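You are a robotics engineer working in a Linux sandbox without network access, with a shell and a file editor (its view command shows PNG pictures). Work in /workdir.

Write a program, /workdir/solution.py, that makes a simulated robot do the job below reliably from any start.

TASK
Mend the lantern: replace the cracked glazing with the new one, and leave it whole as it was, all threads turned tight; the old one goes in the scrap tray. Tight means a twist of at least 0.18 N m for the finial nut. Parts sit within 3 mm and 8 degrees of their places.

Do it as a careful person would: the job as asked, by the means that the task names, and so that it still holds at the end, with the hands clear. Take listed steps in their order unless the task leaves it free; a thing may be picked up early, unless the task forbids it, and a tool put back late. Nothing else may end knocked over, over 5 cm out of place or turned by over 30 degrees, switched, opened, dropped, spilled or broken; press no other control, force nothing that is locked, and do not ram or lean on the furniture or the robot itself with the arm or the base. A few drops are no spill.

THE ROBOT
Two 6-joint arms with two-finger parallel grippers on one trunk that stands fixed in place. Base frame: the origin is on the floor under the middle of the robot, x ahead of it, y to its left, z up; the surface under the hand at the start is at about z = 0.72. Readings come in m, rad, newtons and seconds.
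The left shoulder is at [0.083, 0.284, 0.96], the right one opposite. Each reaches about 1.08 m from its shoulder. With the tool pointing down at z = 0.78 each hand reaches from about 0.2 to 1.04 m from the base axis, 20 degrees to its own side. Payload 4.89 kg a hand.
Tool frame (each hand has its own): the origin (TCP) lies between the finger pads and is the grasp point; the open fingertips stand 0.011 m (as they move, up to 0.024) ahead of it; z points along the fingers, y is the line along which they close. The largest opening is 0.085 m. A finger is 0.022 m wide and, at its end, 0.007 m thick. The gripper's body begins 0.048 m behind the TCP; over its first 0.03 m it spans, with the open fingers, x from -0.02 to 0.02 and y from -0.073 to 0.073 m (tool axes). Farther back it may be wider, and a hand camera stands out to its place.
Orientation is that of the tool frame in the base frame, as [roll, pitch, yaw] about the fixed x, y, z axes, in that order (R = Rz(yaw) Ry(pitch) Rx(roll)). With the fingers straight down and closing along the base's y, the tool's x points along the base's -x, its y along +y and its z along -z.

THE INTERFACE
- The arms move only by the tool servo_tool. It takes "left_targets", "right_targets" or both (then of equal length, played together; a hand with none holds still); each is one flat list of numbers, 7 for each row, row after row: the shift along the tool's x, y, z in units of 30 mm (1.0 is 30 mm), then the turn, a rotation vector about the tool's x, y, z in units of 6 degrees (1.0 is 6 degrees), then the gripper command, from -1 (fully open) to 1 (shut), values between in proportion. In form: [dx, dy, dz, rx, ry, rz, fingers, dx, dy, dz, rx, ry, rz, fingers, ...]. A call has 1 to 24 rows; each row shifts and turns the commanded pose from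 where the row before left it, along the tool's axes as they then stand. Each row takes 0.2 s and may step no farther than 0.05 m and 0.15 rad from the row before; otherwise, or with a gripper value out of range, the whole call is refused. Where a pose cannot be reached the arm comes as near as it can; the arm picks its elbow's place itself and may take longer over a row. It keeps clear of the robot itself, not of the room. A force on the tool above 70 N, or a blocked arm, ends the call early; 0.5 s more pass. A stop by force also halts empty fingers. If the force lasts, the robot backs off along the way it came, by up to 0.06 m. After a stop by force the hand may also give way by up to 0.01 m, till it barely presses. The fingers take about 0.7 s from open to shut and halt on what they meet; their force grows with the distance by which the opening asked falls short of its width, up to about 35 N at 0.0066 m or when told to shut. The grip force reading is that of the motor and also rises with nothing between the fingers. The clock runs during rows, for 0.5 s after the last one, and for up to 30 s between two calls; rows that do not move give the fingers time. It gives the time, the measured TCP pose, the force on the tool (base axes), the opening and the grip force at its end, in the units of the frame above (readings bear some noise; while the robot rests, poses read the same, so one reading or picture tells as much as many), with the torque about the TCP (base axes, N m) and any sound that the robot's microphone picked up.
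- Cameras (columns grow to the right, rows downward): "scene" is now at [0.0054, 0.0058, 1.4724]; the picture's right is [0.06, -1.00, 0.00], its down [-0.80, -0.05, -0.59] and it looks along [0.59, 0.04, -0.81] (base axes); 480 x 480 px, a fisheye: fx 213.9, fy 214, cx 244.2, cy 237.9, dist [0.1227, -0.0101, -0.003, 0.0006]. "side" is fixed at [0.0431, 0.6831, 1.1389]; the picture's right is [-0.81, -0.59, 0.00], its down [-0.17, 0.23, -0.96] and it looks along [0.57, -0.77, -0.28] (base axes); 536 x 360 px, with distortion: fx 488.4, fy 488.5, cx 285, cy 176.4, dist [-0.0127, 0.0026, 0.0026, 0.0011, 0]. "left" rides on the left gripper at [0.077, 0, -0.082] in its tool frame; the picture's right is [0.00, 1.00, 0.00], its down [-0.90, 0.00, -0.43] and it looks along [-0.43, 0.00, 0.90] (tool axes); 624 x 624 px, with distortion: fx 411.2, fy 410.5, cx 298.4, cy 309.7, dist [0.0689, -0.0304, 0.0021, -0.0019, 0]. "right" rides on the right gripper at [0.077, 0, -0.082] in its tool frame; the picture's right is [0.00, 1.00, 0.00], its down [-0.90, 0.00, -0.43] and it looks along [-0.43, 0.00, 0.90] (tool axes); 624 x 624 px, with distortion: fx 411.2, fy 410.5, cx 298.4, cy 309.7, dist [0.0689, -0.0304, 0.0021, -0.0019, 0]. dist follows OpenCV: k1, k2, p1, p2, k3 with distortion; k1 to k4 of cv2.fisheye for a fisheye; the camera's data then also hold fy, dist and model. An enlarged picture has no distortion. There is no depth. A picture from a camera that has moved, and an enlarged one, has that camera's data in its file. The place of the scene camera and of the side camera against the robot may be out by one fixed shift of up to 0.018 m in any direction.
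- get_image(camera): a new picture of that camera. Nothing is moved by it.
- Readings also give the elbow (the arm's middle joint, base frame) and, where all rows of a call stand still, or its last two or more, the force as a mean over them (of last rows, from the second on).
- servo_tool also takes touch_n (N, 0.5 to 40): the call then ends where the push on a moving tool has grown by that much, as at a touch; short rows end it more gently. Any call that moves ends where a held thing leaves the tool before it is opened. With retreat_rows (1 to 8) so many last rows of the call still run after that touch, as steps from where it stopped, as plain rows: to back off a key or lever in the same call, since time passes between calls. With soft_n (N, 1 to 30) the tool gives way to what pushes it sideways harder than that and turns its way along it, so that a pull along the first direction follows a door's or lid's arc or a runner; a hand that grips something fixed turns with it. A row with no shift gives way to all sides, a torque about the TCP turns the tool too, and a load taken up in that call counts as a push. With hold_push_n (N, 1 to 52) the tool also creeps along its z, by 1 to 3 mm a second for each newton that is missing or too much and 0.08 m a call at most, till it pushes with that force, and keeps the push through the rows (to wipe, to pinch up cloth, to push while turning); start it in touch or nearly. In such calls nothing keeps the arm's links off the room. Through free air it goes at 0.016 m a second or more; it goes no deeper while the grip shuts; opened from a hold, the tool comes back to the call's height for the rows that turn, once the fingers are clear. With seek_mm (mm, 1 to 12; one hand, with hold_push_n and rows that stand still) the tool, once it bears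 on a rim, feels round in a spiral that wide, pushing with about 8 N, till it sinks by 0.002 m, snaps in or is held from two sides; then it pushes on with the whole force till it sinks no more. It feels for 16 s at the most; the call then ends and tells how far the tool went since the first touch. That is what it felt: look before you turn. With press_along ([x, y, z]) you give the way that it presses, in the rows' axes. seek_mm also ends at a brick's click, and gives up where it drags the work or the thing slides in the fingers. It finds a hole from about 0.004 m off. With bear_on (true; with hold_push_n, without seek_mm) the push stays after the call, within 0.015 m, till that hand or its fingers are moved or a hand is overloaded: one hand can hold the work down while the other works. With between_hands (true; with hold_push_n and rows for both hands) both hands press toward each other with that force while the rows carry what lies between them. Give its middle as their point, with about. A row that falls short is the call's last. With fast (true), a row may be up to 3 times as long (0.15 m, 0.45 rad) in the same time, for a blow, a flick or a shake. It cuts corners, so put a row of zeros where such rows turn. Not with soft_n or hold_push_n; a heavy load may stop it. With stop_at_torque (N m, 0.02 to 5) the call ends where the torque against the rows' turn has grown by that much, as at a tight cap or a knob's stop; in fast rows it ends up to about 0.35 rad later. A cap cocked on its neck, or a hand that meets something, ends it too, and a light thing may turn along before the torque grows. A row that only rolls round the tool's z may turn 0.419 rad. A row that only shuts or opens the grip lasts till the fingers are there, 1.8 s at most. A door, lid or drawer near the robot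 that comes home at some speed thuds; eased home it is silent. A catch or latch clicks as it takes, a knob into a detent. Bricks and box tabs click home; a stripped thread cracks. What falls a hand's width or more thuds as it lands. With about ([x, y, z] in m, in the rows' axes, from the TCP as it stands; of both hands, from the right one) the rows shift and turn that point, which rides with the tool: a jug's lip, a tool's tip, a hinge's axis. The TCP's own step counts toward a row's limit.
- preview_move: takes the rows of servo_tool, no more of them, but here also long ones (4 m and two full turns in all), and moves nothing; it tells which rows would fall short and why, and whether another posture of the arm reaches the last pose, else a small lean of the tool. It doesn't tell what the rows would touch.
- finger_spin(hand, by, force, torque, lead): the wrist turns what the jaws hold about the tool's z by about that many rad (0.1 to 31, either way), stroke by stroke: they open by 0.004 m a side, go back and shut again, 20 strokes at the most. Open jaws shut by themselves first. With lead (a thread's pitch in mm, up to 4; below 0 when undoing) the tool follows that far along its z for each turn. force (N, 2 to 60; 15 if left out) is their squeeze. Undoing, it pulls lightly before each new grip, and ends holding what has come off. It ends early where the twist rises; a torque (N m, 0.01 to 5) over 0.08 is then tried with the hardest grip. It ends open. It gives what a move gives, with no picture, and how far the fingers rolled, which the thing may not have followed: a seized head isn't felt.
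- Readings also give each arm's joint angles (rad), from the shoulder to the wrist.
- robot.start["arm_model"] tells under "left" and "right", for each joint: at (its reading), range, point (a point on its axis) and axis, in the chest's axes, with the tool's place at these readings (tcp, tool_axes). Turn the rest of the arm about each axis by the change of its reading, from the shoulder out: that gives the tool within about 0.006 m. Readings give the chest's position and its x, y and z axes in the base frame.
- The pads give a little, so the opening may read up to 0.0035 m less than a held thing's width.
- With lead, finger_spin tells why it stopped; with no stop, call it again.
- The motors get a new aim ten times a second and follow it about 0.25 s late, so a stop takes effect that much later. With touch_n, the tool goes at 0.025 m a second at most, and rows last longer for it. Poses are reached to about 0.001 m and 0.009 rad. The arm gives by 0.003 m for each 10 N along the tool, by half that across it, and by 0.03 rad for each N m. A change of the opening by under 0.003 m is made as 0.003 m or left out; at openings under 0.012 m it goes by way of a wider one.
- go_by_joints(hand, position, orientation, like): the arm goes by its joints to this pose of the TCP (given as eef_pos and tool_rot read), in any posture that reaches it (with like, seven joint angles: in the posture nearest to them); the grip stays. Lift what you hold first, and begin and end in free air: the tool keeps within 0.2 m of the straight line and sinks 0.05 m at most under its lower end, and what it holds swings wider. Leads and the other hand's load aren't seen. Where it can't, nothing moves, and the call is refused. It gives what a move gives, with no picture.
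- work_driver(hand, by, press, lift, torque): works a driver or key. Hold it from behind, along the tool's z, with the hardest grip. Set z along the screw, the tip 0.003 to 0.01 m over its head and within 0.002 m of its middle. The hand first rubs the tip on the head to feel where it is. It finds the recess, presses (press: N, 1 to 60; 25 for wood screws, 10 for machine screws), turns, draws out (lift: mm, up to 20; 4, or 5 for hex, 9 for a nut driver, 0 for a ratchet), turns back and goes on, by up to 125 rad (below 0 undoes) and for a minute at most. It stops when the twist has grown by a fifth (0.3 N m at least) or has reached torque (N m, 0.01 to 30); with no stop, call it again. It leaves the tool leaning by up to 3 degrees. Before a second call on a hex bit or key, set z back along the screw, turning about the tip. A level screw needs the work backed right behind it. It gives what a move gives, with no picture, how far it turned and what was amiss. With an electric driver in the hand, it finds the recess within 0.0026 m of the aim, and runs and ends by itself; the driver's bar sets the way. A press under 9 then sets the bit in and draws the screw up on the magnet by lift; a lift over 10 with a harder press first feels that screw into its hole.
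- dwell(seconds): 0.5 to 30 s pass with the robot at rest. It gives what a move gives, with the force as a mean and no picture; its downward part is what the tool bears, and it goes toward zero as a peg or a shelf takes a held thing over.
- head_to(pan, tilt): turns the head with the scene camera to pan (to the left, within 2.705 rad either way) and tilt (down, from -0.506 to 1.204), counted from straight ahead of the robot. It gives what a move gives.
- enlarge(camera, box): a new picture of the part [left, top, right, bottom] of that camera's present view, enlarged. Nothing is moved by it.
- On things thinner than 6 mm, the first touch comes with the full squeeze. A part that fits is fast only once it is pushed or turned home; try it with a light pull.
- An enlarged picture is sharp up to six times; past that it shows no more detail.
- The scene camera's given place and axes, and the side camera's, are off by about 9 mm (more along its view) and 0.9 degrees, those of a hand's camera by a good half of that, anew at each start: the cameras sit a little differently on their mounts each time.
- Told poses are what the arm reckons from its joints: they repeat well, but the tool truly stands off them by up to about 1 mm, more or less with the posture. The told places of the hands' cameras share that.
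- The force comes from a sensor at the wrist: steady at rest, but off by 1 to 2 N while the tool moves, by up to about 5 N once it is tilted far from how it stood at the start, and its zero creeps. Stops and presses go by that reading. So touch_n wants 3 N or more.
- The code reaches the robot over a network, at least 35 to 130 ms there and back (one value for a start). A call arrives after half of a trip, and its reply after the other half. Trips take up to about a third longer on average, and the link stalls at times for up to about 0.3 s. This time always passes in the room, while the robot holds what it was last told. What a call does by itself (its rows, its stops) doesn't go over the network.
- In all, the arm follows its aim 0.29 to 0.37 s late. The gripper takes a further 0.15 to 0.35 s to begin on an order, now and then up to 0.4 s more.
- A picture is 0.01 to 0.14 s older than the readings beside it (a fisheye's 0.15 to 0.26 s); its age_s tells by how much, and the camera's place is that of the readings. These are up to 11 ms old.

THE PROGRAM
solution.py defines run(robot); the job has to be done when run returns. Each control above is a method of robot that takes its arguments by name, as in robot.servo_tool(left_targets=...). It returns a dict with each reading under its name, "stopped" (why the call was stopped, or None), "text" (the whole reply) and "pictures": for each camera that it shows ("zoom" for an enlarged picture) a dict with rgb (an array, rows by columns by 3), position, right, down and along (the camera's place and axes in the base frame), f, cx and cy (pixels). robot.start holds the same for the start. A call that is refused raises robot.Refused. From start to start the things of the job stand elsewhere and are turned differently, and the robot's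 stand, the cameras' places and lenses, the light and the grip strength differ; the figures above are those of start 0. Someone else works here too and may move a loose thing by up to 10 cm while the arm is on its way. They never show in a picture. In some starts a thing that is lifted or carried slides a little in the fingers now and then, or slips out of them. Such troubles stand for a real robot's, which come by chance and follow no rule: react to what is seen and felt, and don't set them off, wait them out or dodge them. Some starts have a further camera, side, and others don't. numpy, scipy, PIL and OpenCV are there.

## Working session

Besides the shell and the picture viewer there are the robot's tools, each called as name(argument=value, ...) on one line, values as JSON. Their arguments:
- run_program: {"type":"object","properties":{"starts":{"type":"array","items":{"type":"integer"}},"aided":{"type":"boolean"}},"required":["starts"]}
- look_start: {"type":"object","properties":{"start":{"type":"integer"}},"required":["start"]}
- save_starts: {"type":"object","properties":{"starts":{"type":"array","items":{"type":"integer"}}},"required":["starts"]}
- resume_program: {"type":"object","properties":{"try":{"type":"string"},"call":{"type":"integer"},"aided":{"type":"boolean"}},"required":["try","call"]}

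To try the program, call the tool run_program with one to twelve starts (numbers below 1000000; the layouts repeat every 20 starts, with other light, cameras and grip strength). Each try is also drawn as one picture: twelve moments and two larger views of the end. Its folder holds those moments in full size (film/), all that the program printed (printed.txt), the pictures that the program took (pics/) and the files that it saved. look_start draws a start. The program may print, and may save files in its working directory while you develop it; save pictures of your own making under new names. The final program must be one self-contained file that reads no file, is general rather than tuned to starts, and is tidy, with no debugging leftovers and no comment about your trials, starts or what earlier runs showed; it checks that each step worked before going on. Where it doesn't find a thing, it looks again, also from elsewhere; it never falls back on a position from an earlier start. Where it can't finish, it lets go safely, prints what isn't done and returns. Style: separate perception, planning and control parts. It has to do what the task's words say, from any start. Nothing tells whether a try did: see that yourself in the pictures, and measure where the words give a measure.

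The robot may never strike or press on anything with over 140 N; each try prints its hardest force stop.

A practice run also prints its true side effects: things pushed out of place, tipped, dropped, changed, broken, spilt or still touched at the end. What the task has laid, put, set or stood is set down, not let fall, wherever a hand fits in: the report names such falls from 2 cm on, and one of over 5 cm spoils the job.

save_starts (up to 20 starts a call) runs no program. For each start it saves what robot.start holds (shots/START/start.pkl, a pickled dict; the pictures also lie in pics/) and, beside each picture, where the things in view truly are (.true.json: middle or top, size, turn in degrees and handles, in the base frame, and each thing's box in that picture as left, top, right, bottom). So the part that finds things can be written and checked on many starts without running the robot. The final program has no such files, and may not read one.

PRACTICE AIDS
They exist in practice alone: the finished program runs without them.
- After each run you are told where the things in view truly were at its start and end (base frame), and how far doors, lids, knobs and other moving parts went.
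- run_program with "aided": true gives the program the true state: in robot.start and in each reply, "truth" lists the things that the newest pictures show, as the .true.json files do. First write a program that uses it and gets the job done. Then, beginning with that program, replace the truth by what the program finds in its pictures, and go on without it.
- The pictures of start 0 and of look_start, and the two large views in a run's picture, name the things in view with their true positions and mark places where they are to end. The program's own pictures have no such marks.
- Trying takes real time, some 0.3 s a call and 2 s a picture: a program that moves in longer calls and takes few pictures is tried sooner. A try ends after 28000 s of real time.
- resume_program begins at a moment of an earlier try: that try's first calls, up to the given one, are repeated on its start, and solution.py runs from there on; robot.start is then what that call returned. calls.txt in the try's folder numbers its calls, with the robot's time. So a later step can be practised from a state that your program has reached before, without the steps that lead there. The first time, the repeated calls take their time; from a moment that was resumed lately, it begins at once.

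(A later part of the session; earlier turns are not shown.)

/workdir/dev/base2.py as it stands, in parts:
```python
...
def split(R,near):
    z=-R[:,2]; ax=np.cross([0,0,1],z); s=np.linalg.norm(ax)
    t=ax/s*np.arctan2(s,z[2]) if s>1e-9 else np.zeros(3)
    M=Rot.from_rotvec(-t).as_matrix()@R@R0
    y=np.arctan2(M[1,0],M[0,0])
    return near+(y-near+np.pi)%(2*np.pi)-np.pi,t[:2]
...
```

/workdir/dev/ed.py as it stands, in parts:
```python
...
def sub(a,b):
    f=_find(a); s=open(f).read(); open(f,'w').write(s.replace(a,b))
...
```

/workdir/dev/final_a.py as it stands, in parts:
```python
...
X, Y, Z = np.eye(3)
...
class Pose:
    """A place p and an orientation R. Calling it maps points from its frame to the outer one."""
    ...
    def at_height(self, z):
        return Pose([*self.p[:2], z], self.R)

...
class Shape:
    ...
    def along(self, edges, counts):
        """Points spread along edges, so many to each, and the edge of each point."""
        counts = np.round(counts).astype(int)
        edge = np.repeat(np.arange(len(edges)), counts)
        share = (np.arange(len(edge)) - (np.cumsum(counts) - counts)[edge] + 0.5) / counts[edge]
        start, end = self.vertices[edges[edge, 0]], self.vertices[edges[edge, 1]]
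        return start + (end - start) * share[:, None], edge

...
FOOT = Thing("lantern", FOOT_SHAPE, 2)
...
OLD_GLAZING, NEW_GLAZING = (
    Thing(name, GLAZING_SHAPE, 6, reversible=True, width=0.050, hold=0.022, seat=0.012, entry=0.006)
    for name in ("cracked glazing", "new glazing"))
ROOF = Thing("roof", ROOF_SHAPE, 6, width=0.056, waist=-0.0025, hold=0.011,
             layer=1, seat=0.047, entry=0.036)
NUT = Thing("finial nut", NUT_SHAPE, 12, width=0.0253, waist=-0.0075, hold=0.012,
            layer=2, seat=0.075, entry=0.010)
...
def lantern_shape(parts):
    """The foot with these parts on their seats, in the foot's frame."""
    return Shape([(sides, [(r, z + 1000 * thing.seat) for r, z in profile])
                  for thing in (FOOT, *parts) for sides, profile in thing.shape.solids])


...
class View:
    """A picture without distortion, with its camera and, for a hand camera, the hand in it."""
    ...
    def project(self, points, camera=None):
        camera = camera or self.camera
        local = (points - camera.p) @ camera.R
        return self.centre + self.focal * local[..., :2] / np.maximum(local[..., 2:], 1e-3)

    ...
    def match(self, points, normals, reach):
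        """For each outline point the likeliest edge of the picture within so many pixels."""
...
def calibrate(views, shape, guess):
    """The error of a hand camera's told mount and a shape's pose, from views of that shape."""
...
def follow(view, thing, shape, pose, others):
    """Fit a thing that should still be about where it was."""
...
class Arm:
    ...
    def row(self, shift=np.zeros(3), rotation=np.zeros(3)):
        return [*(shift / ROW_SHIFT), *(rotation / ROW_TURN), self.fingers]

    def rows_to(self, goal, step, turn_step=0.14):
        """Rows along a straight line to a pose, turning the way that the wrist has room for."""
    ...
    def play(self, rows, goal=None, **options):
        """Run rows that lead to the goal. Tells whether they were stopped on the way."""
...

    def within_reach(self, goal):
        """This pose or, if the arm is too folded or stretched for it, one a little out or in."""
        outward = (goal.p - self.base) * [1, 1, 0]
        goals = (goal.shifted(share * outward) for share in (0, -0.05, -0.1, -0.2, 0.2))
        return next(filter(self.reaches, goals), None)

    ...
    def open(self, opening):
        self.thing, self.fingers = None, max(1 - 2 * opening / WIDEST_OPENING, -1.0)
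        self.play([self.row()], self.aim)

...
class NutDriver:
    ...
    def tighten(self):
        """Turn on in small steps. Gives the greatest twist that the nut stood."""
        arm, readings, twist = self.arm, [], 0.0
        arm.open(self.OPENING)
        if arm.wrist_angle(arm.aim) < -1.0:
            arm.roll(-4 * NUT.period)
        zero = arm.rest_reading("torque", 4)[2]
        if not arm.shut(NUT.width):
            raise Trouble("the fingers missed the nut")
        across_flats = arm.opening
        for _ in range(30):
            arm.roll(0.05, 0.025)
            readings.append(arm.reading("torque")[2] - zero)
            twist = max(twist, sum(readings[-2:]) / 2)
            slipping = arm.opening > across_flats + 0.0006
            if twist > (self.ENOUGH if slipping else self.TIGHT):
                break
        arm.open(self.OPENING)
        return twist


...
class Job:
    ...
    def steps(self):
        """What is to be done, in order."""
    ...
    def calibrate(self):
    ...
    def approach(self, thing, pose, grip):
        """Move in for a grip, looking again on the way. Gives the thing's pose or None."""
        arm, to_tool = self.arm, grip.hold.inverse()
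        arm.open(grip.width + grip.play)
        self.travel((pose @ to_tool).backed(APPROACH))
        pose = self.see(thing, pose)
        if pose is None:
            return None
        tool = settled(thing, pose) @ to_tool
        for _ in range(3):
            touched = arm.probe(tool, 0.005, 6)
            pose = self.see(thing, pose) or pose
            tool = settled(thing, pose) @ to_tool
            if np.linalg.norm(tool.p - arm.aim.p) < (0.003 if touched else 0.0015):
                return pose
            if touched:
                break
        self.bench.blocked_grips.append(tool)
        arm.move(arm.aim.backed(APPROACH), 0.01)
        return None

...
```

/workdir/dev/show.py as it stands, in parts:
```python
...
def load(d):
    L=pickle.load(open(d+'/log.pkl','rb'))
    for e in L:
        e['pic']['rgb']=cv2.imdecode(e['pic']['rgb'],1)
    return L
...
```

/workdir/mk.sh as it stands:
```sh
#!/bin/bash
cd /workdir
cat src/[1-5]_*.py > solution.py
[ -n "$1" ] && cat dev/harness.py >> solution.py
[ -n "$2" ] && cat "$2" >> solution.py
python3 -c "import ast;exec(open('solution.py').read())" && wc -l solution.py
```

View /workdir/v/cmp420.png

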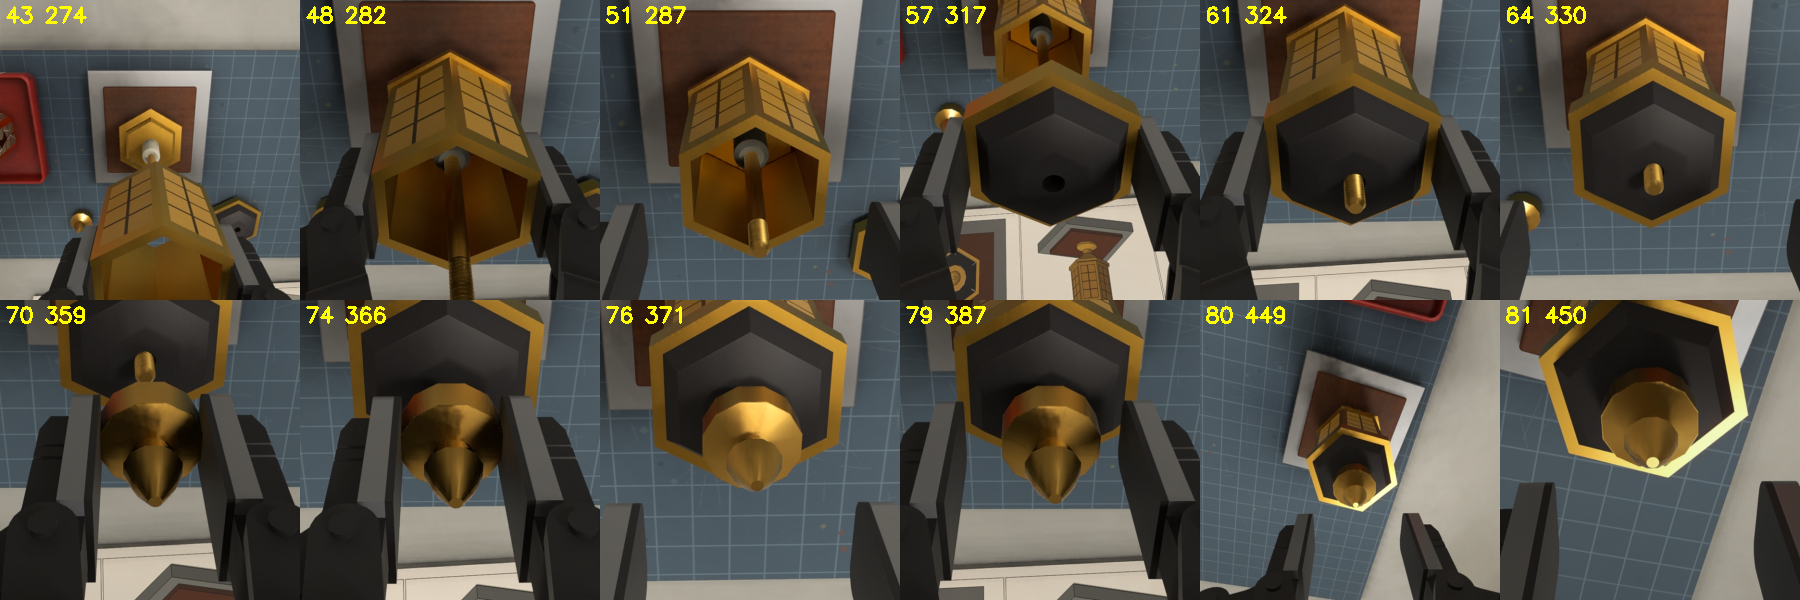

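```bash
cd /workdir; cat runs/026_start420/pics/274_zoom.json | head -c 600; echo; cat > dev/t20.py <<'E'
import glob, json, sys, cv2, numpy as np
exec(open('dev/final_a.py').read())
np.set_printoptions(suppress=True,precision=1)
d=sys.argv[1]; p0=np.array([float(x) for x in sys.argv[2:4]]+[0.799])
fs=sorted(glob.glob(d+'/pics/*zoom.png'), key=lambda f:int(f.split('/')[-1].split('_')[0]))
def view(f,me=Pose()):
    j=json.load(open(f[:-3]+'json')); j['rgb']=cv2.imread(f)[...,::-1].copy(); return View(j,me)
full=lantern_shape((OLD_GLAZING,ROOF,NUT))
me,pose=calibrate([view(f) for f in fs[5:11]],full,Pose(p0))
print('start',pose.p*1000,np.degrees(pose.yaw))
for i,f in enumerate(fs):
    if i<15: continue
    v=view(f,me); best=None
    if abs(v.project(p0)-v.size/2).max()>v.size[0]*.45: continue
    for parts in ((),(NEW_GLAZING,),(NEW_GLAZING,ROOF),(NEW_GLAZING,ROOF,NUT)):
        fit=follow(v,FOOT,lantern_shape(parts),pose,())
        if best is None or fit.quality>best.quality: best=fit
    if best.quality>.55: print(i,f.split('/')[-1][:3],f'q{best.quality:.2f}',(best.pose.p-pose.p)*1000,f'{np.degrees(best.pose.yaw):.1f}')
E
python3 dev/t20.py runs/026_start420 0.49 0.05; python3 dev/t20.py runs/025_start413 0.54 0.0
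```

```text
{"position": [0.4108, 0.0486, 1.0258], "right": [-0.0034, 1.0, -0.0014], "down": [0.9048, 0.0036, 0.426], "along": [0.426, 0.0002, -0.9048], "f": 613.7, "cx": 301.6, "cy": 374.1, "age_s": 0.035}
start [489.1  48.9 797.4] 0.05231164854740185
15 074 q0.84 [-0.2  0.  -0.1] 0.1
16 082 q0.72 [ 0.2  0.  -0. ] 0.0
17 085 q0.70 [0.1 0.2 0.1] 0.1
22 182 q0.80 [-0.5 -0.   0. ] 0.2
23 190 q0.75 [-0.4  0.2  0.2] 0.2
24 192 q0.76 [-0.2  0.3 -0.2] 0.2
25 197 q0.75 [-0.5 -0.4 -0.1] 0.1
29 216 q0.87 [-0.7 -0.2  0.1] 0.1
30 224 q0.83 [-0.5 -0.3  0.2] 0.2
31 226 q0.79 [-0.4 -0.2  0. ] 0.2
32 231 q0.76 [-0.5 -0.1  0.1] 0.1
43 274 q0.76 [-0.6 -0.2  0.2] 0.1
44 275 q0.75 [-0.4 -0.2 -0. ] 0.0
46 278 q0.56 [-0.4 -0.2  0.3] 0.2
47 280 q0.59 [-0.6 -0.3  0.3] 0.2
48 282 q0.82 [-0.3 -0.1  0.1] 0.3
49 285 q0.85 [-0.6  0.1  0.2] 0.2
50 286 q0.83 [-0.7 -0.   0.2] 0.2
51 287 q0.85 [-0.6  0.1  0.2] 0.2
56 316 q0.79 [-0.5 -0.2  0.2] 0.2
57 317 q0.78 [-0.3 -0.1  0.2] 0.2
58 319 q0.72 [-0.6 -0.3  0.2] 0.2
59 320 q0.68 [-0.5 -0.2  0.1] 0.2
60 322 q0.71 [-0.5 -0.   0. ] 0.2
61 324 q0.72 [-0.2  0.4  0.4] 0.3
62 328 q0.73 [0.1 0.2 0.1] 0.3
63 329 q0.80 [-0.1  0.1  0.1] 0.3
64 330 q0.74 [0.1 0.2 0.1] 0.2
69 358 q0.76 [-0.3 -0.   0. ] 0.3
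71 361 q0.73 [-0.6 -0.   0.4] 0.2
73 364 q0.74 [-0.3  0.   0.3] 0.2
76 371 q0.61 [-0.   0.   0.1] 0.3
77 378 q0.65 [-0.  0. -0.] 0.3
78 385 q0.61 [ 0.  -0.1 -0.1] 0.3
79 387 q0.57 [0.2 0.1 0.1] 0.3
80 449 q0.78 [-1.1 -3.1  0.3] -4.3
81 450 q0.59 [-0.9 -2.9  0.3] -4.3
84 461 q0.83 [-1.2 -2.9 -0.2] -4.4
start [538.4   0.3 798.4] 0.07097968987926656
15 081 q0.82 [-0.3 -0.   0.3] 0.2
16 089 q0.71 [-0.3  0.   0. ] 0.1
17 092 q0.69 [ 0.2 -0.   0.1] 0.1
22 183 q0.78 [-0.6 -0.6 -0.3] 0.1
23 191 q0.72 [-0.4 -0.7  0.2] 0.1
24 193 q0.72 [-0.1 -0.6 -0.2] 0.1
25 198 q0.72 [-0.4 -0.6  0.2] 0.0
29 219 q0.87 [-0.8 -0.7  0.6] 0.1
30 226 q0.81 [-0.3 -0.5  0.3] 0.1
31 229 q0.80 [-0.2 -0.6  0.1] 0.1
32 234 q0.75 [-0.5 -0.4  0.2] 0.1
43 280 q0.75 [-0.8 -0.5  0.6] 0.1
44 281 q0.71 [-0.7 -0.6  0.3] 0.0
47 287 q0.57 [-0.7 -0.5  0.4] 0.1
48 289 q0.75 [-0.6 -0.5  0.2] 0.0
49 292 q0.81 [-0.5 -0.5  0.2] 0.0
50 293 q0.80 [-0.7 -0.6  0.3] 0.0
51 294 q0.81 [-0.4 -0.5  0.1] 0.1
56 321 q0.73 [-1.  -0.7  0.7] 0.0
57 322 q0.70 [-0.8 -0.7  0.4] -0.1
58 324 q0.67 [-0.7 -0.6  0.5] 0.0
59 325 q0.64 [-0.5 -0.5  0.3] -0.0
60 327 q0.66 [-0.8 -0.5  0.4] 0.0
61 329 q0.73 [-0.5 -0.6  0.2] 0.2
62 332 q0.72 [-0.7 -0.8 -0.2] 0.1
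63 333 q0.74 [-0.6 -0.8 -0.4] 0.1
64 334 q0.72 [-0.6 -0.7 -0.3] 0.1
69 363 q0.70 [-1.  -0.8  0. ] 0.1
71 366 q0.68 [-0.8 -0.9  0. ] 0.1
73 369 q0.66 [-0.7 -0.7  0. ] 0.1
75 374 q0.62 [-1.  -0.4  0.1] 0.2
76 380 q0.66 [-0.9 -0.7  0. ] 0.2
77 387 q0.63 [-0.8 -0.7 -0. ] 0.2
78 390 q0.57 [-0.6 -0.5 -0.2] 0.2
79 451 q0.75 [-2.1 -1.  -0.1] -0.6
80 452 q0.66 [-1.8 -1.1  0.6] -2.8
83 464 q0.75 [-2.6 -1.1  1. ] -0.6
```

```bash
cd /workdir; cat > dev/exp_twist.py <<'E'
import numpy as np
PRESS = 0.0
def run(robot):
    def go(dz=0., rz=0., g=1., n=1):
        return robot.servo_tool(right_targets=[0,0,dz/0.03/n,0,0,rz/np.radians(6)/n,g]*n)
    zero=np.mean([robot.dwell(seconds=0.5)['right_torque'][2] for _ in range(4)])
    r=go()
    if PRESS: r=go(dz=PRESS,n=3)
    out=[]
    for k in range(18):
        r=go(rz=0.05,n=2)
        out.append(f"{r['right_torque'][2]-zero:.2f}/{r['right_width']*1000:.1f}/{r['right_wrist_force'][2]:.0f}"+('!' if 'heard' in r['text'] else ''))
    print('twist/opening/Fz',*out)
    if PRESS: go(dz=-PRESS,n=3)
    go(g=0.0); go(dz=-0.1,g=0.0,n=5)
    r=robot.get_image(camera='right')
    print([(t['name'],t['centre'],t.get('turn',t)) for t in r['truth'] if 'foot' in t['name']])
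E
cp dev/exp_twist.py solution.py; sed -n '386,396p' runs/027_start420/calls.txt; sed -n '430,438p' runs/027_start413/calls.txt
```

```text
386 499.9 s servo_tool
387 501.0 s servo_tool
388 504.1 s servo_tool
389 505.4 s servo_tool
390 506.5 s dwell
391 507.6 s dwell
392 508.8 s dwell
393 509.9 s dwell
394 511.8 s servo_tool
395 512.9 s servo_tool
396 514.1 s servo_tool
430 487.0 s servo_tool
431 489.5 s servo_tool
432 490.7 s servo_tool
433 491.7 s dwell
434 492.8 s dwell
435 493.8 s dwell
436 494.9 s dwell
437 496.3 s servo_tool
438 497.4 s servo_tool
```

resume_program(try="027_start420", call=393, aided=true)

```text
start 420: the program ran to its end; ended at 540 s after 26 calls; force stops 0; side effects: none; picture: runs/028_start420/film.png
truly, at the start (base frame, m): new glazing middle [0.504, 0.278, 0.757], turned 34.0 degrees; lantern roof middle [0.49, 0.05, 0.846], turned -90.0 degrees; finial nut middle [0.49, 0.05, 0.874], turned -90.0 degrees; cracked glazing middle [0.49, 0.05, 0.811], turned -90.0 degrees; lantern scrap top [0.49, -0.115, 0.733], turned -90.0 degrees; scrap tray middle [0.49, -0.115, 0.74], turned -90.0 degrees; lantern foot middle [0.49, 0.05, 0.799], turned -90.0 degrees; stern lantern board middle [0.54, 0.05, 0.724], turned -90.0 degrees; stern lantern leaflet middle [0.818, 0.104, 0.853], turned -86.0 degrees
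truly, at the end (base frame, m): new glazing middle [0.489, 0.049, 0.811], turned 30.0 degrees; lantern roof middle [0.489, 0.05, 0.846], turned -89.0 degrees; finial nut middle [0.489, 0.05, 0.874], turned -45.0 degrees; cracked glazing middle [0.491, -0.114, 0.761], turned -90.0 degrees; lantern scrap top [0.49, -0.115, 0.733], turned -90.0 degrees; lantern foot middle [0.489, 0.05, 0.799], turned -90.0 degrees; stern lantern board middle [0.54, 0.05, 0.724], turned -90.0 degrees; scrap tray middle [0.49, -0.115, 0.74], turned -90.0 degrees; stern lantern leaflet middle [0.818, 0.104, 0.853], turned -86.0 degrees
twist/opening/Fz 0.12/25.2/0 0.14/25.2/-0 0.19/25.2/-0 0.21/25.2/-0 0.28/25.2/-0 0.29/25.2/-0 0.34/25.2/-0 0.39/25.2/-0 0.41/25.5/0 0.40/25.5/-1 0.35/25.5/0 0.28/25.9/-0 0.27/25.9/-0 0.22/25.9/-0 0.20/25.9/0 0.14/25.5/-0 0.07/25.5/-0 0.09/25.2/-1
[('lantern foot', [0.489, 0.05, 0.799], {'name': 'lantern foot', 'centre': [0.489, 0.05, 0.799], 'size': [0.116, 0.116, 0.14], 'yaw': -90.0, 'tilt': 0, 'foot_top_z': [0.729, 0.869]})]
```

```bash
cd /workdir; cat > solution.py <<'E'
import numpy as np
def run(robot):
    def foot():
        T=[]
        for cam in ('scene','right'):
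            T+=robot.get_image(camera=cam)['truth']
        return sorted({(t['name'],tuple(t['centre']),t['yaw']) for t in T if t['name'] in('lantern foot','lantern roof','finial nut')})
    r=robot.dwell(seconds=0.5)
    print(r['right_eef_pos'],r['right_tool_rot'],r['right_wrist_force'],r['right_width'],foot())
    def go(dz=0., rz=0., g=1., n=1):
        return robot.servo_tool(right_targets=[0,0,dz/0.03/n,0,0,rz/np.radians(6)/n,g]*n)
    zero=np.mean([robot.dwell(seconds=0.5)['right_torque'][2] for _ in range(3)])
    r=go()
    for k in range(7):
        r=go(rz=0.05,n=2)
        print(f"{r['right_torque'][2]-zero:.2f}",r['right_width'],r['right_wrist_force'],foot())
E
```

```text
(no output)
```

resume_program(try="026_start420", call=390, aided=true)

```text
start 420: the program ran to its end; ended at 527 s after 28 calls; force stops 0; side effects: lantern finial is still touched; picture: runs/029_start420/film.png
truly, at the start (base frame, m): new glazing middle [0.504, 0.278, 0.757], turned 34.0 degrees; lantern roof middle [0.49, 0.05, 0.846], turned -90.0 degrees; finial nut middle [0.49, 0.05, 0.874], turned -90.0 degrees; cracked glazing middle [0.49, 0.05, 0.811], turned -90.0 degrees; lantern scrap top [0.49, -0.115, 0.733], turned -90.0 degrees; scrap tray middle [0.49, -0.115, 0.74], turned -90.0 degrees; lantern foot middle [0.49, 0.05, 0.799], turned -90.0 degrees; stern lantern board middle [0.54, 0.05, 0.724], turned -90.0 degrees; stern lantern leaflet middle [0.818, 0.104, 0.853], turned -86.0 degrees
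truly, at the end (base frame, m): new glazing middle [0.489, 0.047, 0.811], turned 26.0 degrees; lantern roof middle [0.489, 0.047, 0.846], turned -94.0 degrees; finial nut middle [0.489, 0.047, 0.874], turned -62.0 degrees; cracked glazing middle [0.492, -0.113, 0.761], turned -90.0 degrees; lantern scrap top [0.49, -0.115, 0.733], turned -90.0 degrees; lantern foot middle [0.489, 0.047, 0.799], turned -95.0 degrees; stern lantern board middle [0.54, 0.05, 0.724], turned -90.0 degrees; scrap tray middle [0.49, -0.115, 0.74], turned -90.0 degrees; stern lantern leaflet middle [0.818, 0.104, 0.853], turned -86.0 degrees
[0.4887, 0.0467, 0.8854] [3.135, -0.003, -1.054] [0.8, 0.1, -0.2] 0.0416 [('finial nut', (0.489, 0.047, 0.874), -46.0), ('lantern foot', (0.489, 0.047, 0.799), -94.0), ('lantern roof', (0.489, 0.047, 0.846), -94.0)]
0.15 0.0252 [0.7, 0.0, -0.3] [('finial nut', (0.489, 0.047, 0.874), -48.0), ('lantern foot', (0.489, 0.047, 0.799), -94.0), ('lantern roof', (0.489, 0.047, 0.846), -94.0)]
0.21 0.0252 [0.4, 0.3, 0.0] [('finial nut', (0.489, 0.047, 0.874), -51.0), ('lantern foot', (0.489, 0.047, 0.799), -94.0), ('lantern roof', (0.489, 0.047, 0.846), -94.0)]
0.25 0.0252 [0.3, 0.4, -0.5] [('finial nut', (0.489, 0.047, 0.874), -54.0), ('lantern foot', (0.489, 0.047, 0.799), -94.0), ('lantern roof', (0.489, 0.047, 0.846), -94.0)]
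0.26 0.0252 [0.2, 0.3, -0.3] [('finial nut', (0.489, 0.047, 0.874), -56.0), ('lantern foot', (0.489, 0.047, 0.799), -94.0), ('lantern roof', (0.489, 0.047, 0.846), -94.0)]
0.32 0.0252 [0.8, 0.4, -0.3] [('finial nut', (0.489, 0.047, 0.874), -58.0), ('lantern foot', (0.489, 0.047, 0.799), -94.0), ('lantern roof', (0.489, 0.047, 0.846), -94.0)]
0.35 0.0252 [0.4, 0.1, 0.1] [('finial nut', (0.489, 0.047, 0.874), -60.0), ('lantern foot', (0.489, 0.047, 0.799), -95.0), ('lantern roof', (0.489, 0.047, 0.846), -94.0)]
0.40 0.0252 [0.2, 0.3, -0.1] [('finial nut', (0.489, 0.047, 0.874), -62.0), ('lantern foot', (0.489, 0.047, 0.799), -95.0), ('lantern roof', (0.489, 0.047, 0.846), -94.0)]
```

```bash
cd /workdir; cat > solution.py <<'E'
def run(robot):
    r=robot.start
    print(r['t'],r['right_eef_pos'],r['right_tool_rot'],r['right_wrist_force'],r['right_torque'],r['right_width'],r['right_joint angles'],r.get('stopped'))
    T=robot.get_image(camera='scene')['truth']+robot.get_image(camera='right')['truth']
    print(sorted({(t['name'],tuple(t['centre']),t['yaw'],t['tilt']) for t in T if t['name'] in('lantern foot','lantern roof','finial nut')}))
E
```

```text
(no output)
```

resume_program(try="026_start420", call=352, aided=true)

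```text
start 420: the program ran to its end; ended at 416 s after 2 calls; force stops 0; side effects: lantern finial is still touched; picture: runs/030_start420/film.png
truly, at the start (base frame, m): new glazing middle [0.504, 0.278, 0.757], turned 34.0 degrees; lantern roof middle [0.49, 0.05, 0.846], turned -90.0 degrees; finial nut middle [0.49, 0.05, 0.874], turned -90.0 degrees; cracked glazing middle [0.49, 0.05, 0.811], turned -90.0 degrees; lantern scrap top [0.49, -0.115, 0.733], turned -90.0 degrees; scrap tray middle [0.49, -0.115, 0.74], turned -90.0 degrees; lantern foot middle [0.49, 0.05, 0.799], turned -90.0 degrees; stern lantern board middle [0.54, 0.05, 0.724], turned -90.0 degrees; stern lantern leaflet middle [0.818, 0.104, 0.853], turned -86.0 degrees
truly, at the end (base frame, m): new glazing middle [0.491, 0.048, 0.811], turned 29.0 degrees; lantern roof middle [0.491, 0.048, 0.846], turned -91.0 degrees; finial nut middle [0.491, 0.048, 0.879], turned 15.0 degrees; cracked glazing middle [0.492, -0.114, 0.761], turned -90.0 degrees; lantern scrap top [0.49, -0.115, 0.733], turned -90.0 degrees; lantern foot middle [0.491, 0.048, 0.799], turned -91.0 degrees; stern lantern board middle [0.54, 0.05, 0.724], turned -90.0 degrees; scrap tray middle [0.49, -0.115, 0.74], turned -90.0 degrees; stern lantern leaflet middle [0.818, 0.104, 0.853], turned -86.0 degrees
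415.6 [0.49, 0.0466, 0.8916] [3.14, 0.003, 1.051] [5.6, 0.3, 1.2] [0.04, 0.15, 0.05] 0.0252 [0.614, 0.459, 0.0, 1.67, 2.128, 1.574, 2.705] None
[('finial nut', (0.491, 0.048, 0.879), 15.0, 0), ('lantern foot', (0.491, 0.048, 0.799), -91.0, 0), ('lantern roof', (0.491, 0.048, 0.846), -91.0, 0)]
```

resume_program(try="026_start420", call=367, aided=true)

```text
start 420: the program ran to its end; ended at 454 s after 2 calls; force stops 0; side effects: lantern finial is still touched; picture: runs/031_start420/film.png
truly, at the start (base frame, m): new glazing middle [0.504, 0.278, 0.757], turned 34.0 degrees; lantern roof middle [0.49, 0.05, 0.846], turned -90.0 degrees; finial nut middle [0.49, 0.05, 0.874], turned -90.0 degrees; cracked glazing middle [0.49, 0.05, 0.811], turned -90.0 degrees; lantern scrap top [0.49, -0.115, 0.733], turned -90.0 degrees; scrap tray middle [0.49, -0.115, 0.74], turned -90.0 degrees; lantern foot middle [0.49, 0.05, 0.799], turned -90.0 degrees; stern lantern board middle [0.54, 0.05, 0.724], turned -90.0 degrees; stern lantern leaflet middle [0.818, 0.104, 0.853], turned -86.0 degrees
truly, at the end (base frame, m): new glazing middle [0.489, 0.046, 0.811], turned 26.0 degrees; lantern roof middle [0.489, 0.046, 0.846], turned -94.0 degrees; finial nut middle [0.489, 0.046, 0.877], turned -164.0 degrees; cracked glazing middle [0.492, -0.114, 0.761], turned -90.0 degrees; lantern scrap top [0.49, -0.115, 0.733], turned -90.0 degrees; lantern foot middle [0.489, 0.046, 0.799], turned -94.0 degrees; stern lantern board middle [0.54, 0.05, 0.724], turned -90.0 degrees; scrap tray middle [0.49, -0.115, 0.74], turned -90.0 degrees; stern lantern leaflet middle [0.818, 0.104, 0.853], turned -86.0 degrees
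453.7 [0.4885, 0.0454, 0.8888] [3.142, 0.012, 1.052] [-1.1, -6.1, 1.0] [-0.03, 0.12, 0.03] 0.0252 [0.616, 0.463, 0.0, 1.67, 2.121, 1.576, 2.705] None
[('finial nut', (0.489, 0.046, 0.877), -164.0, 0), ('lantern foot', (0.489, 0.046, 0.799), -94.0, 0), ('lantern roof', (0.489, 0.046, 0.846), -94.0, 0)]
```

```bash
cd /workdir; cp dev/final_a.py solution.py; cat > dev/t21.py <<'E'
import glob,pickle,re,numpy as np
np.set_printoptions(suppress=True,precision=1,sign=' ')
rows=[]
for d in sorted(glob.glob('runs/02[347]_*')):
    L=pickle.load(open(d+'/log.pkl','rb')); txt=open(d+'/out.txt').read().split('\n')
    seen={}
    for l in txt:
        m=re.match(r'p(\d+) c\d+ see finial nut \[approach.*?\] q\S+ \[(.*?)\]',l)
        if m: seen[int(m[1])]=np.array(m[2].split(),float)
    for i in seen:
        if i+1 in seen or i-1 not in seen or seen[i][2]<870: continue
        def foot(rng):
            for k in rng:
                t=L[k]['truth'].get('lantern foot')
                if t: return np.array(t['centre'][:2])*1000
        f0,f1=foot(range(i,-1,-1)),foot(range(i+1,len(L)))
        tool=np.array(L[i]['pos'][:2])*1000
        rows.append((d[5:],i,seen[i][:2]-f0,tool-seen[i][:2],tool-seen[i-1][:2],f1-f0))
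A=np.array([r[2:] for r in rows])
print(len(A),'rms perception',A[:,0].std(0),'tool-seen',np.sqrt((A[:,1]**2).mean(0)),'drift',np.sqrt((A[:,3]**2).mean(0)))
for name,sel in(('undo',[r[1]<40 for r in rows]),('do-up',[r[1]>=40 for r in rows])):
    B=A[np.array(sel)]; X=np.column_stack([B[:,0].ravel(),B[:,1].ravel()]); y=B[:,3].ravel()
    c=np.linalg.lstsq(X,y,rcond=None)[0]
    print(name,len(B),'drift = %.2f*perception + %.2f*(tool-seen)'%tuple(c),'rms tool-seen %.2f drift %.2f resid %.2f'%(np.sqrt((B[:,1]**2).mean()),np.sqrt((y**2).mean()),(y-X@c).std()))
for r in sorted(rows,key=lambda r:-np.linalg.norm(r[5]))[:10]: print(*r)
E
python3 dev/t21.py; python3 - <<'E'
import json
for n in('385','387'):
    print(json.load(open(f'/workdir/runs/026_start420/pics/{n}_zoom.json'))['position'])
for n in('082','085'):
    print(json.load(open(f'/workdir/runs/026_start420/pics/{n}_zoom.json'))['position'],json.load(open(f'/workdir/runs/026_start420/pics/{n}_zoom.json'))['right'])
E
```

```text
56 rms perception [ 0.6  0.7] tool-seen [ 0.5  0.5] drift [ 0.6  0.7]
undo 29 drift = 0.48*perception + 0.60*(tool-seen) rms tool-seen 0.52 drift 0.57 resid 0.39
do-up 27 drift = 0.57*perception + 0.66*(tool-seen) rms tool-seen 0.47 drift 0.69 resid 0.37
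024_start319 17 [-1.7  0.7] [-0.7  0.2] [-0.3  0.2] [-2.  1.]
023_start309 79 [ 0.9 -0.9] [ 0. -1.] [ 0.1 -0.6] [ 0. -2.]
024_start317 17 [-0.6 -1. ] [-0.5 -1.1] [ 0.1 -1.2] [ 0. -2.]
023_start303 17 [-0.6  0.2] [-0.3  0.5] [-0.3  0.1] [-1.  1.]
024_start313 86 [-1.2  0.4] [ 0.1  0.9] [ 0.1  0.6] [-1.  1.]
024_start316 78 [-1.2  0.7] [ 0.4  1. ] [ 0.6  0.9] [-1.  1.]
024_start319 78 [-1.4  0.5] [-0.1  0.5] [ 0.1  0.4] [-1.  1.]
024_start320 79 [-0.9 -1. ] [ 0.4 -1. ] [ 0.5 -1.2] [-1. -1.]
023_start300 93 [ 0.1  1.1] [-0.   0.1] [ 0.1  0.1] [ 0.  1.]
023_start301 100 [ 0.  -0.6] [-0.5  0.1] [-0.3  0. ] [ 0. -1.]
[0.4118, 0.0475, 1.0178]
[0.4113, 0.0469, 0.9728]
[0.4121, 0.0486, 1.01] [0.0001, 1.0, 0.0014]
[0.4149, 0.0296, 0.9658] [-0.2529, 0.9675, 0.0015]
```

```bash
cd /workdir; cat dev/ed.py; python3 - <<'E'
import sys; sys.path.insert(0,'/workdir/dev')
from ed import *
sub('''    def within_reach(self, goal):
''','''    def centre_on(self, point):
        """Shift the hand level, by as much as its readings show it to stand aside of a point."""
        self.aim = Pose(self.tool.p, self.aim.R).at_height(self.aim.p[2])
        goal = Pose(point, self.aim.R).at_height(self.aim.p[2])
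        self.play(self.rows_to(goal, 0.002) + [self.row()], goal)

    def within_reach(self, goal):
''')
sub('''            if np.linalg.norm(tool.p - arm.aim.p) < (0.003 if touched else 0.0015):
                return pose
''','''            if np.linalg.norm(tool.p - arm.aim.p) < (0.003 if touched else 0.0015):
                if not touched:
                    arm.centre_on(tool.p)
                return pose
''')
sub('''        """Turn on in small steps. Gives the greatest twist that the nut stood."""
''','''        """Turn on in small steps. Gives the greatest twist that the nut stood.

        A lesser twist will do once the fingers slip or the lantern turns along.
        """
''')
sub('''            if twist > (self.ENOUGH if slipping else self.TIGHT):
''','''            turning_along = sum(reading > self.ENOUGH for reading in readings) > 4
            if twist > (self.ENOUGH if slipping or turning_along else self.TIGHT):
''')
E
./mk.sh; diff dev/final_a.py solution.py; awk 'length>100' solution.py; cp solution.py dev/final_b.py; md5sum solution.py
```

```text
import glob
def _find(a):
    hits=[f for f in sorted(glob.glob('/workdir/src/[1-5]_*.py')) if a in open(f).read()]
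    assert len(hits)==1 and open(hits[0]).read().count(a)==1,(a,hits)
    return hits[0]
def sub(a,b):
    f=_find(a); s=open(f).read(); open(f,'w').write(s.replace(a,b))
def between(a,z,b):
    f=_find(a); s=open(f).read(); i=s.index(a); j=s.index(z,i+len(a)) if z else len(s); open(f,'w').write(s[:i]+b+s[j:])
1722 solution.py
1091a1092,1097
>     def centre_on(self, point):
>         """Shift the hand level, by as much as its readings show it to stand aside of a point."""
>         self.aim = Pose(self.tool.p, self.aim.R).at_height(self.aim.p[2])
>         goal = Pose(point, self.aim.R).at_height(self.aim.p[2])
>         self.play(self.rows_to(goal, 0.002) + [self.row()], goal)
> 
1206c1212,1215
<         """Turn on in small steps. Gives the greatest twist that the nut stood."""
---
>         """Turn on in small steps. Gives the greatest twist that the nut stood.
> 
>         A lesser twist will do once the fingers slip or the lantern turns along.
>         """
1220c1229,1230
<             if twist > (self.ENOUGH if slipping else self.TIGHT):
---
>             turning_along = sum(reading > self.ENOUGH for reading in readings) > 4
>             if twist > (self.ENOUGH if slipping or turning_along else self.TIGHT):
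1496a1507,1508
>                 if not touched:
>                     arm.centre_on(tool.p)
9c21965830c77862f17d2427deb18b99  solution.py
```

run_program(starts=[500,501,502,503,504,505,506,507,508,509,510,511], aided=false)

```text
start 500: the program ran to its end; ended at 551 s after 459 calls; force stops 0; side effects: none; picture: runs/032_start500/film.png
truly, at the start (base frame, m): new glazing middle [0.504, 0.278, 0.757], turned 34.0 degrees; lantern roof middle [0.49, 0.05, 0.846], turned -90.0 degrees; finial nut middle [0.49, 0.05, 0.874], turned -90.0 degrees; cracked glazing middle [0.49, 0.05, 0.811], turned -90.0 degrees; lantern scrap top [0.49, -0.115, 0.733], turned -90.0 degrees; scrap tray middle [0.49, -0.115, 0.74], turned -90.0 degrees; stern lantern leaflet middle [0.818, 0.104, 0.853], turned -86.0 degrees; lantern foot middle [0.49, 0.05, 0.799], turned -90.0 degrees; stern lantern board middle [0.54, 0.05, 0.724], turned -90.0 degrees
truly, at the end (base frame, m): new glazing middle [0.489, 0.05, 0.811], turned 30.0 degrees; lantern roof middle [0.489, 0.05, 0.846], turned -90.0 degrees; finial nut middle [0.489, 0.05, 0.874], turned -100.0 degrees; cracked glazing middle [0.492, -0.115, 0.761], turned -90.0 degrees; lantern scrap top [0.49, -0.115, 0.733], turned -90.0 degrees
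Trouble: the finial nut slipped out of the fingers.
The lantern is mended; its nut stood a twist of 0.30 N m.

start 501: the program ran to its end; ended at 506 s after 417 calls; force stops 0; side effects: none; picture: runs/032_start501/film.png
truly, at the start (base frame, m): new glazing middle [0.601, 0.081, 0.757], turned -21.0 degrees; lantern roof middle [0.59, -0.05, 0.846], turned -90.0 degrees; finial nut middle [0.59, -0.05, 0.874], turned -90.0 degrees; cracked glazing middle [0.59, -0.05, 0.811], turned -90.0 degrees; lantern scrap top [0.59, -0.215, 0.733], turned -90.0 degrees; scrap tray middle [0.59, -0.215, 0.74], turned -90.0 degrees; lantern foot middle [0.59, -0.05, 0.799], turned -90.0 degrees; stern lantern board middle [0.64, -0.05, 0.724], turned -90.0 degrees
truly, at the end (base frame, m): new glazing middle [0.589, -0.049, 0.811], turned -30.0 degrees; lantern roof middle [0.589, -0.048, 0.846], turned -90.0 degrees; finial nut middle [0.589, -0.049, 0.874], turned -10.0 degrees; cracked glazing middle [0.593, -0.214, 0.761], turned -90.0 degrees; lantern scrap top [0.589, -0.214, 0.733], turned -90.0 degrees
The lantern is mended; its nut stood a twist of 0.33 N m.

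start 502: the program ran to its end; ended at 538 s after 448 calls; force stops 0; side effects: none; picture: runs/032_start502/film.png
truly, at the start (base frame, m): new glazing middle [0.662, 0.174, 0.757], turned 166.0 degrees; lantern roof middle [0.64, -0.05, 0.846], turned -90.0 degrees; finial nut middle [0.64, -0.05, 0.874], turned -90.0 degrees; cracked glazing middle [0.64, -0.05, 0.811], turned -90.0 degrees; lantern scrap top [0.64, -0.215, 0.733], turned -90.0 degrees; scrap tray middle [0.64, -0.215, 0.74], turned -90.0 degrees; lantern foot middle [0.64, -0.05, 0.799], turned -90.0 degrees; stern lantern board middle [0.69, -0.05, 0.724], turned -90.0 degrees
truly, at the end (base frame, m): new glazing middle [0.64, -0.049, 0.811], turned 150.0 degrees; lantern roof middle [0.64, -0.049, 0.846], turned -90.0 degrees; finial nut middle [0.64, -0.049, 0.874], turned -10.0 degrees; cracked glazing middle [0.643, -0.214, 0.761], turned -90.0 degrees; lantern scrap top [0.64, -0.215, 0.733], turned -90.0 degrees
The lantern is mended; its nut stood a twist of 0.31 N m.

start 503: the program ran to its end; ended at 682 s after 611 calls; force stops 0; side effects: none; picture: runs/032_start503/film.png
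truly, at the start (base frame, m): new glazing middle [0.555, 0.016, 0.757], turned 178.0 degrees; lantern roof middle [0.54, -0.1, 0.846], turned -90.0 degrees; finial nut middle [0.54, -0.1, 0.874], turned -90.0 degrees; cracked glazing middle [0.54, -0.1, 0.811], turned -90.0 degrees; lantern scrap top [0.54, -0.265, 0.733], turned -90.0 degrees; scrap tray middle [0.54, -0.265, 0.74], turned -90.0 degrees; lantern foot middle [0.54, -0.1, 0.799], turned -90.0 degrees
truly, at the end (base frame, m): new glazing middle [0.538, -0.101, 0.811], turned 150.0 degrees; lantern roof middle [0.538, -0.101, 0.846], turned -90.0 degrees; finial nut middle [0.538, -0.101, 0.874], turned 171.0 degrees; cracked glazing middle [0.543, -0.265, 0.761], turned -90.0 degrees; lantern scrap top [0.54, -0.265, 0.733], turned -90.0 degrees; scrap tray middle [0.54, -0.265, 0.74], turned -90.0 degrees
Trouble: the new glazing slipped out of the fingers.
Trouble: the finial nut slipped out of the fingers.
The lantern is mended; its nut stood a twist of 0.33 N m.

start 504: the program ran to its end; ended at 781 s after 573 calls; force stops 0; side effects: none; picture: runs/032_start504/film.png
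truly, at the start (base frame, m): new glazing middle [0.627, 0.238, 0.757], turned -107.0 degrees; lantern roof middle [0.64, 0.05, 0.846], turned -90.0 degrees; finial nut middle [0.64, 0.05, 0.874], turned -90.0 degrees; cracked glazing middle [0.64, 0.05, 0.811], turned -90.0 degrees; lantern scrap top [0.64, -0.115, 0.733], turned -90.0 degrees; scrap tray middle [0.64, -0.115, 0.74], turned -90.0 degrees; lantern foot middle [0.64, 0.05, 0.799], turned -90.0 degrees; stern lantern board middle [0.69, 0.05, 0.724], turned -90.0 degrees
truly, at the end (base frame, m): new glazing middle [0.638, 0.049, 0.811], turned -90.0 degrees; lantern roof middle [0.638, 0.049, 0.846], turned -90.0 degrees; finial nut middle [0.639, 0.049, 0.874], turned 82.0 degrees; cracked glazing middle [0.642, -0.116, 0.761], turned -90.0 degrees; lantern scrap top [0.64, -0.115, 0.733], turned -90.0 degrees
Trouble: the finial nut slipped out of the fingers.
The lantern is mended; its nut stood a twist of 0.32 N m.

start 505: the program ran to its end; ended at 548 s after 445 calls; force stops 0; side effects: none; picture: runs/032_start505/film.png
truly, at the start (base frame, m): new glazing middle [0.689, 0.259, 0.757], turned 131.0 degrees; lantern roof middle [0.69, 0.05, 0.846], turned -90.0 degrees; finial nut middle [0.69, 0.05, 0.874], turned -90.0 degrees; cracked glazing middle [0.69, 0.05, 0.811], turned -90.0 degrees; lantern scrap top [0.69, -0.115, 0.733], turned -90.0 degrees; scrap tray middle [0.69, -0.115, 0.74], turned -90.0 degrees; lantern foot middle [0.69, 0.05, 0.799], turned -90.0 degrees
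truly, at the end (base frame, m): new glazing middle [0.69, 0.051, 0.811], turned 150.0 degrees; lantern roof middle [0.69, 0.051, 0.846], turned -90.0 degrees; finial nut middle [0.69, 0.051, 0.874], turned -10.0 degrees; cracked glazing middle [0.692, -0.114, 0.761], turned -90.0 degrees; lantern scrap top [0.69, -0.115, 0.733], turned -90.0 degrees
The lantern is mended; its nut stood a twist of 0.33 N m.

start 506: the program ran to its end; ended at 719 s after 593 calls; force stops 0; side effects: none; picture: runs/032_start506/film.png
truly, at the start (base frame, m): new glazing middle [0.692, 0.25, 0.757], turned 126.0 degrees; lantern roof middle [0.69, 0.05, 0.846], turned -90.0 degrees; finial nut middle [0.69, 0.05, 0.874], turned -90.0 degrees; cracked glazing middle [0.69, 0.05, 0.811], turned -90.0 degrees; lantern scrap top [0.69, -0.115, 0.733], turned -90.0 degrees; scrap tray middle [0.69, -0.115, 0.74], turned -90.0 degrees
truly, at the end (base frame, m): new glazing middle [0.69, 0.051, 0.811], turned 150.0 degrees; lantern roof middle [0.691, 0.051, 0.846], turned -90.0 degrees; finial nut middle [0.69, 0.051, 0.874], turned -70.0 degrees; cracked glazing middle [0.691, -0.114, 0.761], turned -90.0 degrees; lantern scrap top [0.69, -0.115, 0.733], turned -90.0 degrees
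Trouble: the finial nut slipped out of the fingers.
The lantern is mended; its nut stood a twist of 0.31 N m.

start 507: the program ran to its end; ended at 598 s after 487 calls; force stops 0; side effects: none; picture: runs/032_start507/film.png
truly, at the start (base frame, m): new glazing middle [0.523, 0.047, 0.757], turned 160.0 degrees; lantern roof middle [0.49, -0.1, 0.846], turned -90.0 degrees; finial nut middle [0.49, -0.1, 0.874], turned -90.0 degrees; cracked glazing middle [0.49, -0.1, 0.811], turned -90.0 degrees; lantern scrap top [0.49, -0.265, 0.733], turned -90.0 degrees; lantern foot middle [0.49, -0.1, 0.799], turned -90.0 degrees; scrap tray middle [0.49, -0.265, 0.74], turned -90.0 degrees; stern lantern leaflet middle [0.808, -0.024, 0.853], turned -91.0 degrees; stern lantern board middle [0.54, -0.1, 0.724], turned -90.0 degrees
truly, at the end (base frame, m): new glazing middle [0.49, -0.101, 0.811], turned 150.0 degrees; lantern roof middle [0.49, -0.101, 0.846], turned -90.0 degrees; finial nut middle [0.49, -0.101, 0.874], turned 109.0 degrees; cracked glazing middle [0.492, -0.264, 0.761], turned -90.0 degrees; lantern scrap top [0.49, -0.265, 0.733], turned -90.0 degrees; scrap tray middle [0.49, -0.265, 0.74], turned -90.0 degrees
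Trouble: the finial nut slipped out of the fingers.
The lantern is mended; its nut stood a twist of 0.33 N m.

start 508: the program ran to its end; ended at 498 s after 414 calls; force stops 0; side effects: none; picture: runs/032_start508/film.png
truly, at the start (base frame, m): new glazing middle [0.589, 0.135, 0.757], turned -23.0 degrees; lantern roof middle [0.64, -0.1, 0.846], turned -90.0 degrees; finial nut middle [0.64, -0.1, 0.874], turned -90.0 degrees; cracked glazing middle [0.64, -0.1, 0.811], turned -90.0 degrees; lantern scrap top [0.64, -0.265, 0.733], turned -90.0 degrees; scrap tray middle [0.64, -0.265, 0.74], turned -90.0 degrees; lantern foot middle [0.64, -0.1, 0.799], turned -90.0 degrees; stern lantern board middle [0.69, -0.1, 0.724], turned -90.0 degrees
truly, at the end (base frame, m): new glazing middle [0.64, -0.101, 0.811], turned -31.0 degrees; lantern roof middle [0.64, -0.101, 0.846], turned -90.0 degrees; finial nut middle [0.64, -0.101, 0.874], turned -8.0 degrees; cracked glazing middle [0.642, -0.265, 0.761], turned -90.0 degrees; lantern scrap top [0.64, -0.265, 0.733], turned -90.0 degrees
The lantern is mended; its nut stood a twist of 0.32 N m.

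start 509: the program ran to its end; ended at 517 s after 420 calls; force stops 0; side effects: none; picture: runs/032_start509/film.png
truly, at the start (base frame, m): new glazing middle [0.524, 0.158, 0.757], turned -118.0 degrees; lantern roof middle [0.49, 0.05, 0.846], turned -90.0 degrees; finial nut middle [0.49, 0.05, 0.874], turned -90.0 degrees; cracked glazing middle [0.49, 0.05, 0.811], turned -90.0 degrees; lantern scrap top [0.49, -0.115, 0.733], turned -90.0 degrees; scrap tray middle [0.49, -0.115, 0.74], turned -90.0 degrees; lantern foot middle [0.49, 0.05, 0.799], turned -90.0 degrees
truly, at the end (base frame, m): new glazing middle [0.489, 0.05, 0.811], turned -150.0 degrees; lantern roof middle [0.489, 0.05, 0.846], turned -90.0 degrees; finial nut middle [0.49, 0.049, 0.874], turned -39.0 degrees; cracked glazing middle [0.491, -0.115, 0.761], turned -90.0 degrees; lantern scrap top [0.49, -0.115, 0.733], turned -90.0 degrees
The lantern is mended; its nut stood a twist of 0.32 N m.

start 510: the program ran to its end; ended at 541 s after 416 calls; force stops 0; side effects: none; picture: runs/032_start510/film.png
truly, at the start (base frame, m): new glazing middle [0.425, 0.118, 0.757], turned -143.0 degrees; lantern roof middle [0.49, -0.05, 0.846], turned -90.0 degrees; finial nut middle [0.49, -0.05, 0.874], turned -90.0 degrees; cracked glazing middle [0.49, -0.05, 0.811], turned -90.0 degrees; lantern scrap top [0.49, -0.215, 0.733], turned -90.0 degrees; scrap tray middle [0.49, -0.215, 0.74], turned -90.0 degrees; lantern foot middle [0.49, -0.05, 0.799], turned -90.0 degrees; stern lantern board middle [0.54, -0.05, 0.724], turned -90.0 degrees
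truly, at the end (base frame, m): new glazing middle [0.489, -0.048, 0.811], turned -150.0 degrees; lantern roof middle [0.489, -0.047, 0.846], turned -90.0 degrees; finial nut middle [0.489, -0.048, 0.874], turned -11.0 degrees; cracked glazing middle [0.491, -0.213, 0.761], turned -90.0 degrees; lantern scrap top [0.49, -0.214, 0.733], turned -90.0 degrees; scrap tray middle [0.49, -0.214, 0.74], turned -90.0 degrees
The lantern is mended; its nut stood a twist of 0.31 N m.

start 511: the program ran to its end; ended at 560 s after 446 calls; force stops 0; side effects: none; picture: runs/032_start511/film.png
truly, at the start (base frame, m): new glazing middle [0.685, 0.216, 0.757], turned -136.0 degrees; lantern roof middle [0.64, 0.05, 0.846], turned -90.0 degrees; finial nut middle [0.64, 0.05, 0.874], turned -90.0 degrees; cracked glazing middle [0.64, 0.05, 0.811], turned -90.0 degrees; lantern scrap top [0.64, -0.115, 0.733], turned -90.0 degrees; lantern foot middle [0.64, 0.05, 0.799], turned -90.0 degrees; scrap tray middle [0.64, -0.115, 0.74], turned -90.0 degrees; stern lantern board middle [0.69, 0.05, 0.724], turned -90.0 degrees
truly, at the end (base frame, m): new glazing middle [0.639, 0.049, 0.811], turned -90.0 degrees; lantern roof middle [0.639, 0.049, 0.846], turned -90.0 degrees; finial nut middle [0.639, 0.049, 0.874], turned -11.0 degrees; cracked glazing middle [0.64, -0.115, 0.761], turned -90.0 degrees; lantern scrap top [0.64, -0.115, 0.733], turned -90.0 degrees
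The lantern is mended; its nut stood a twist of 0.33 N m.
```

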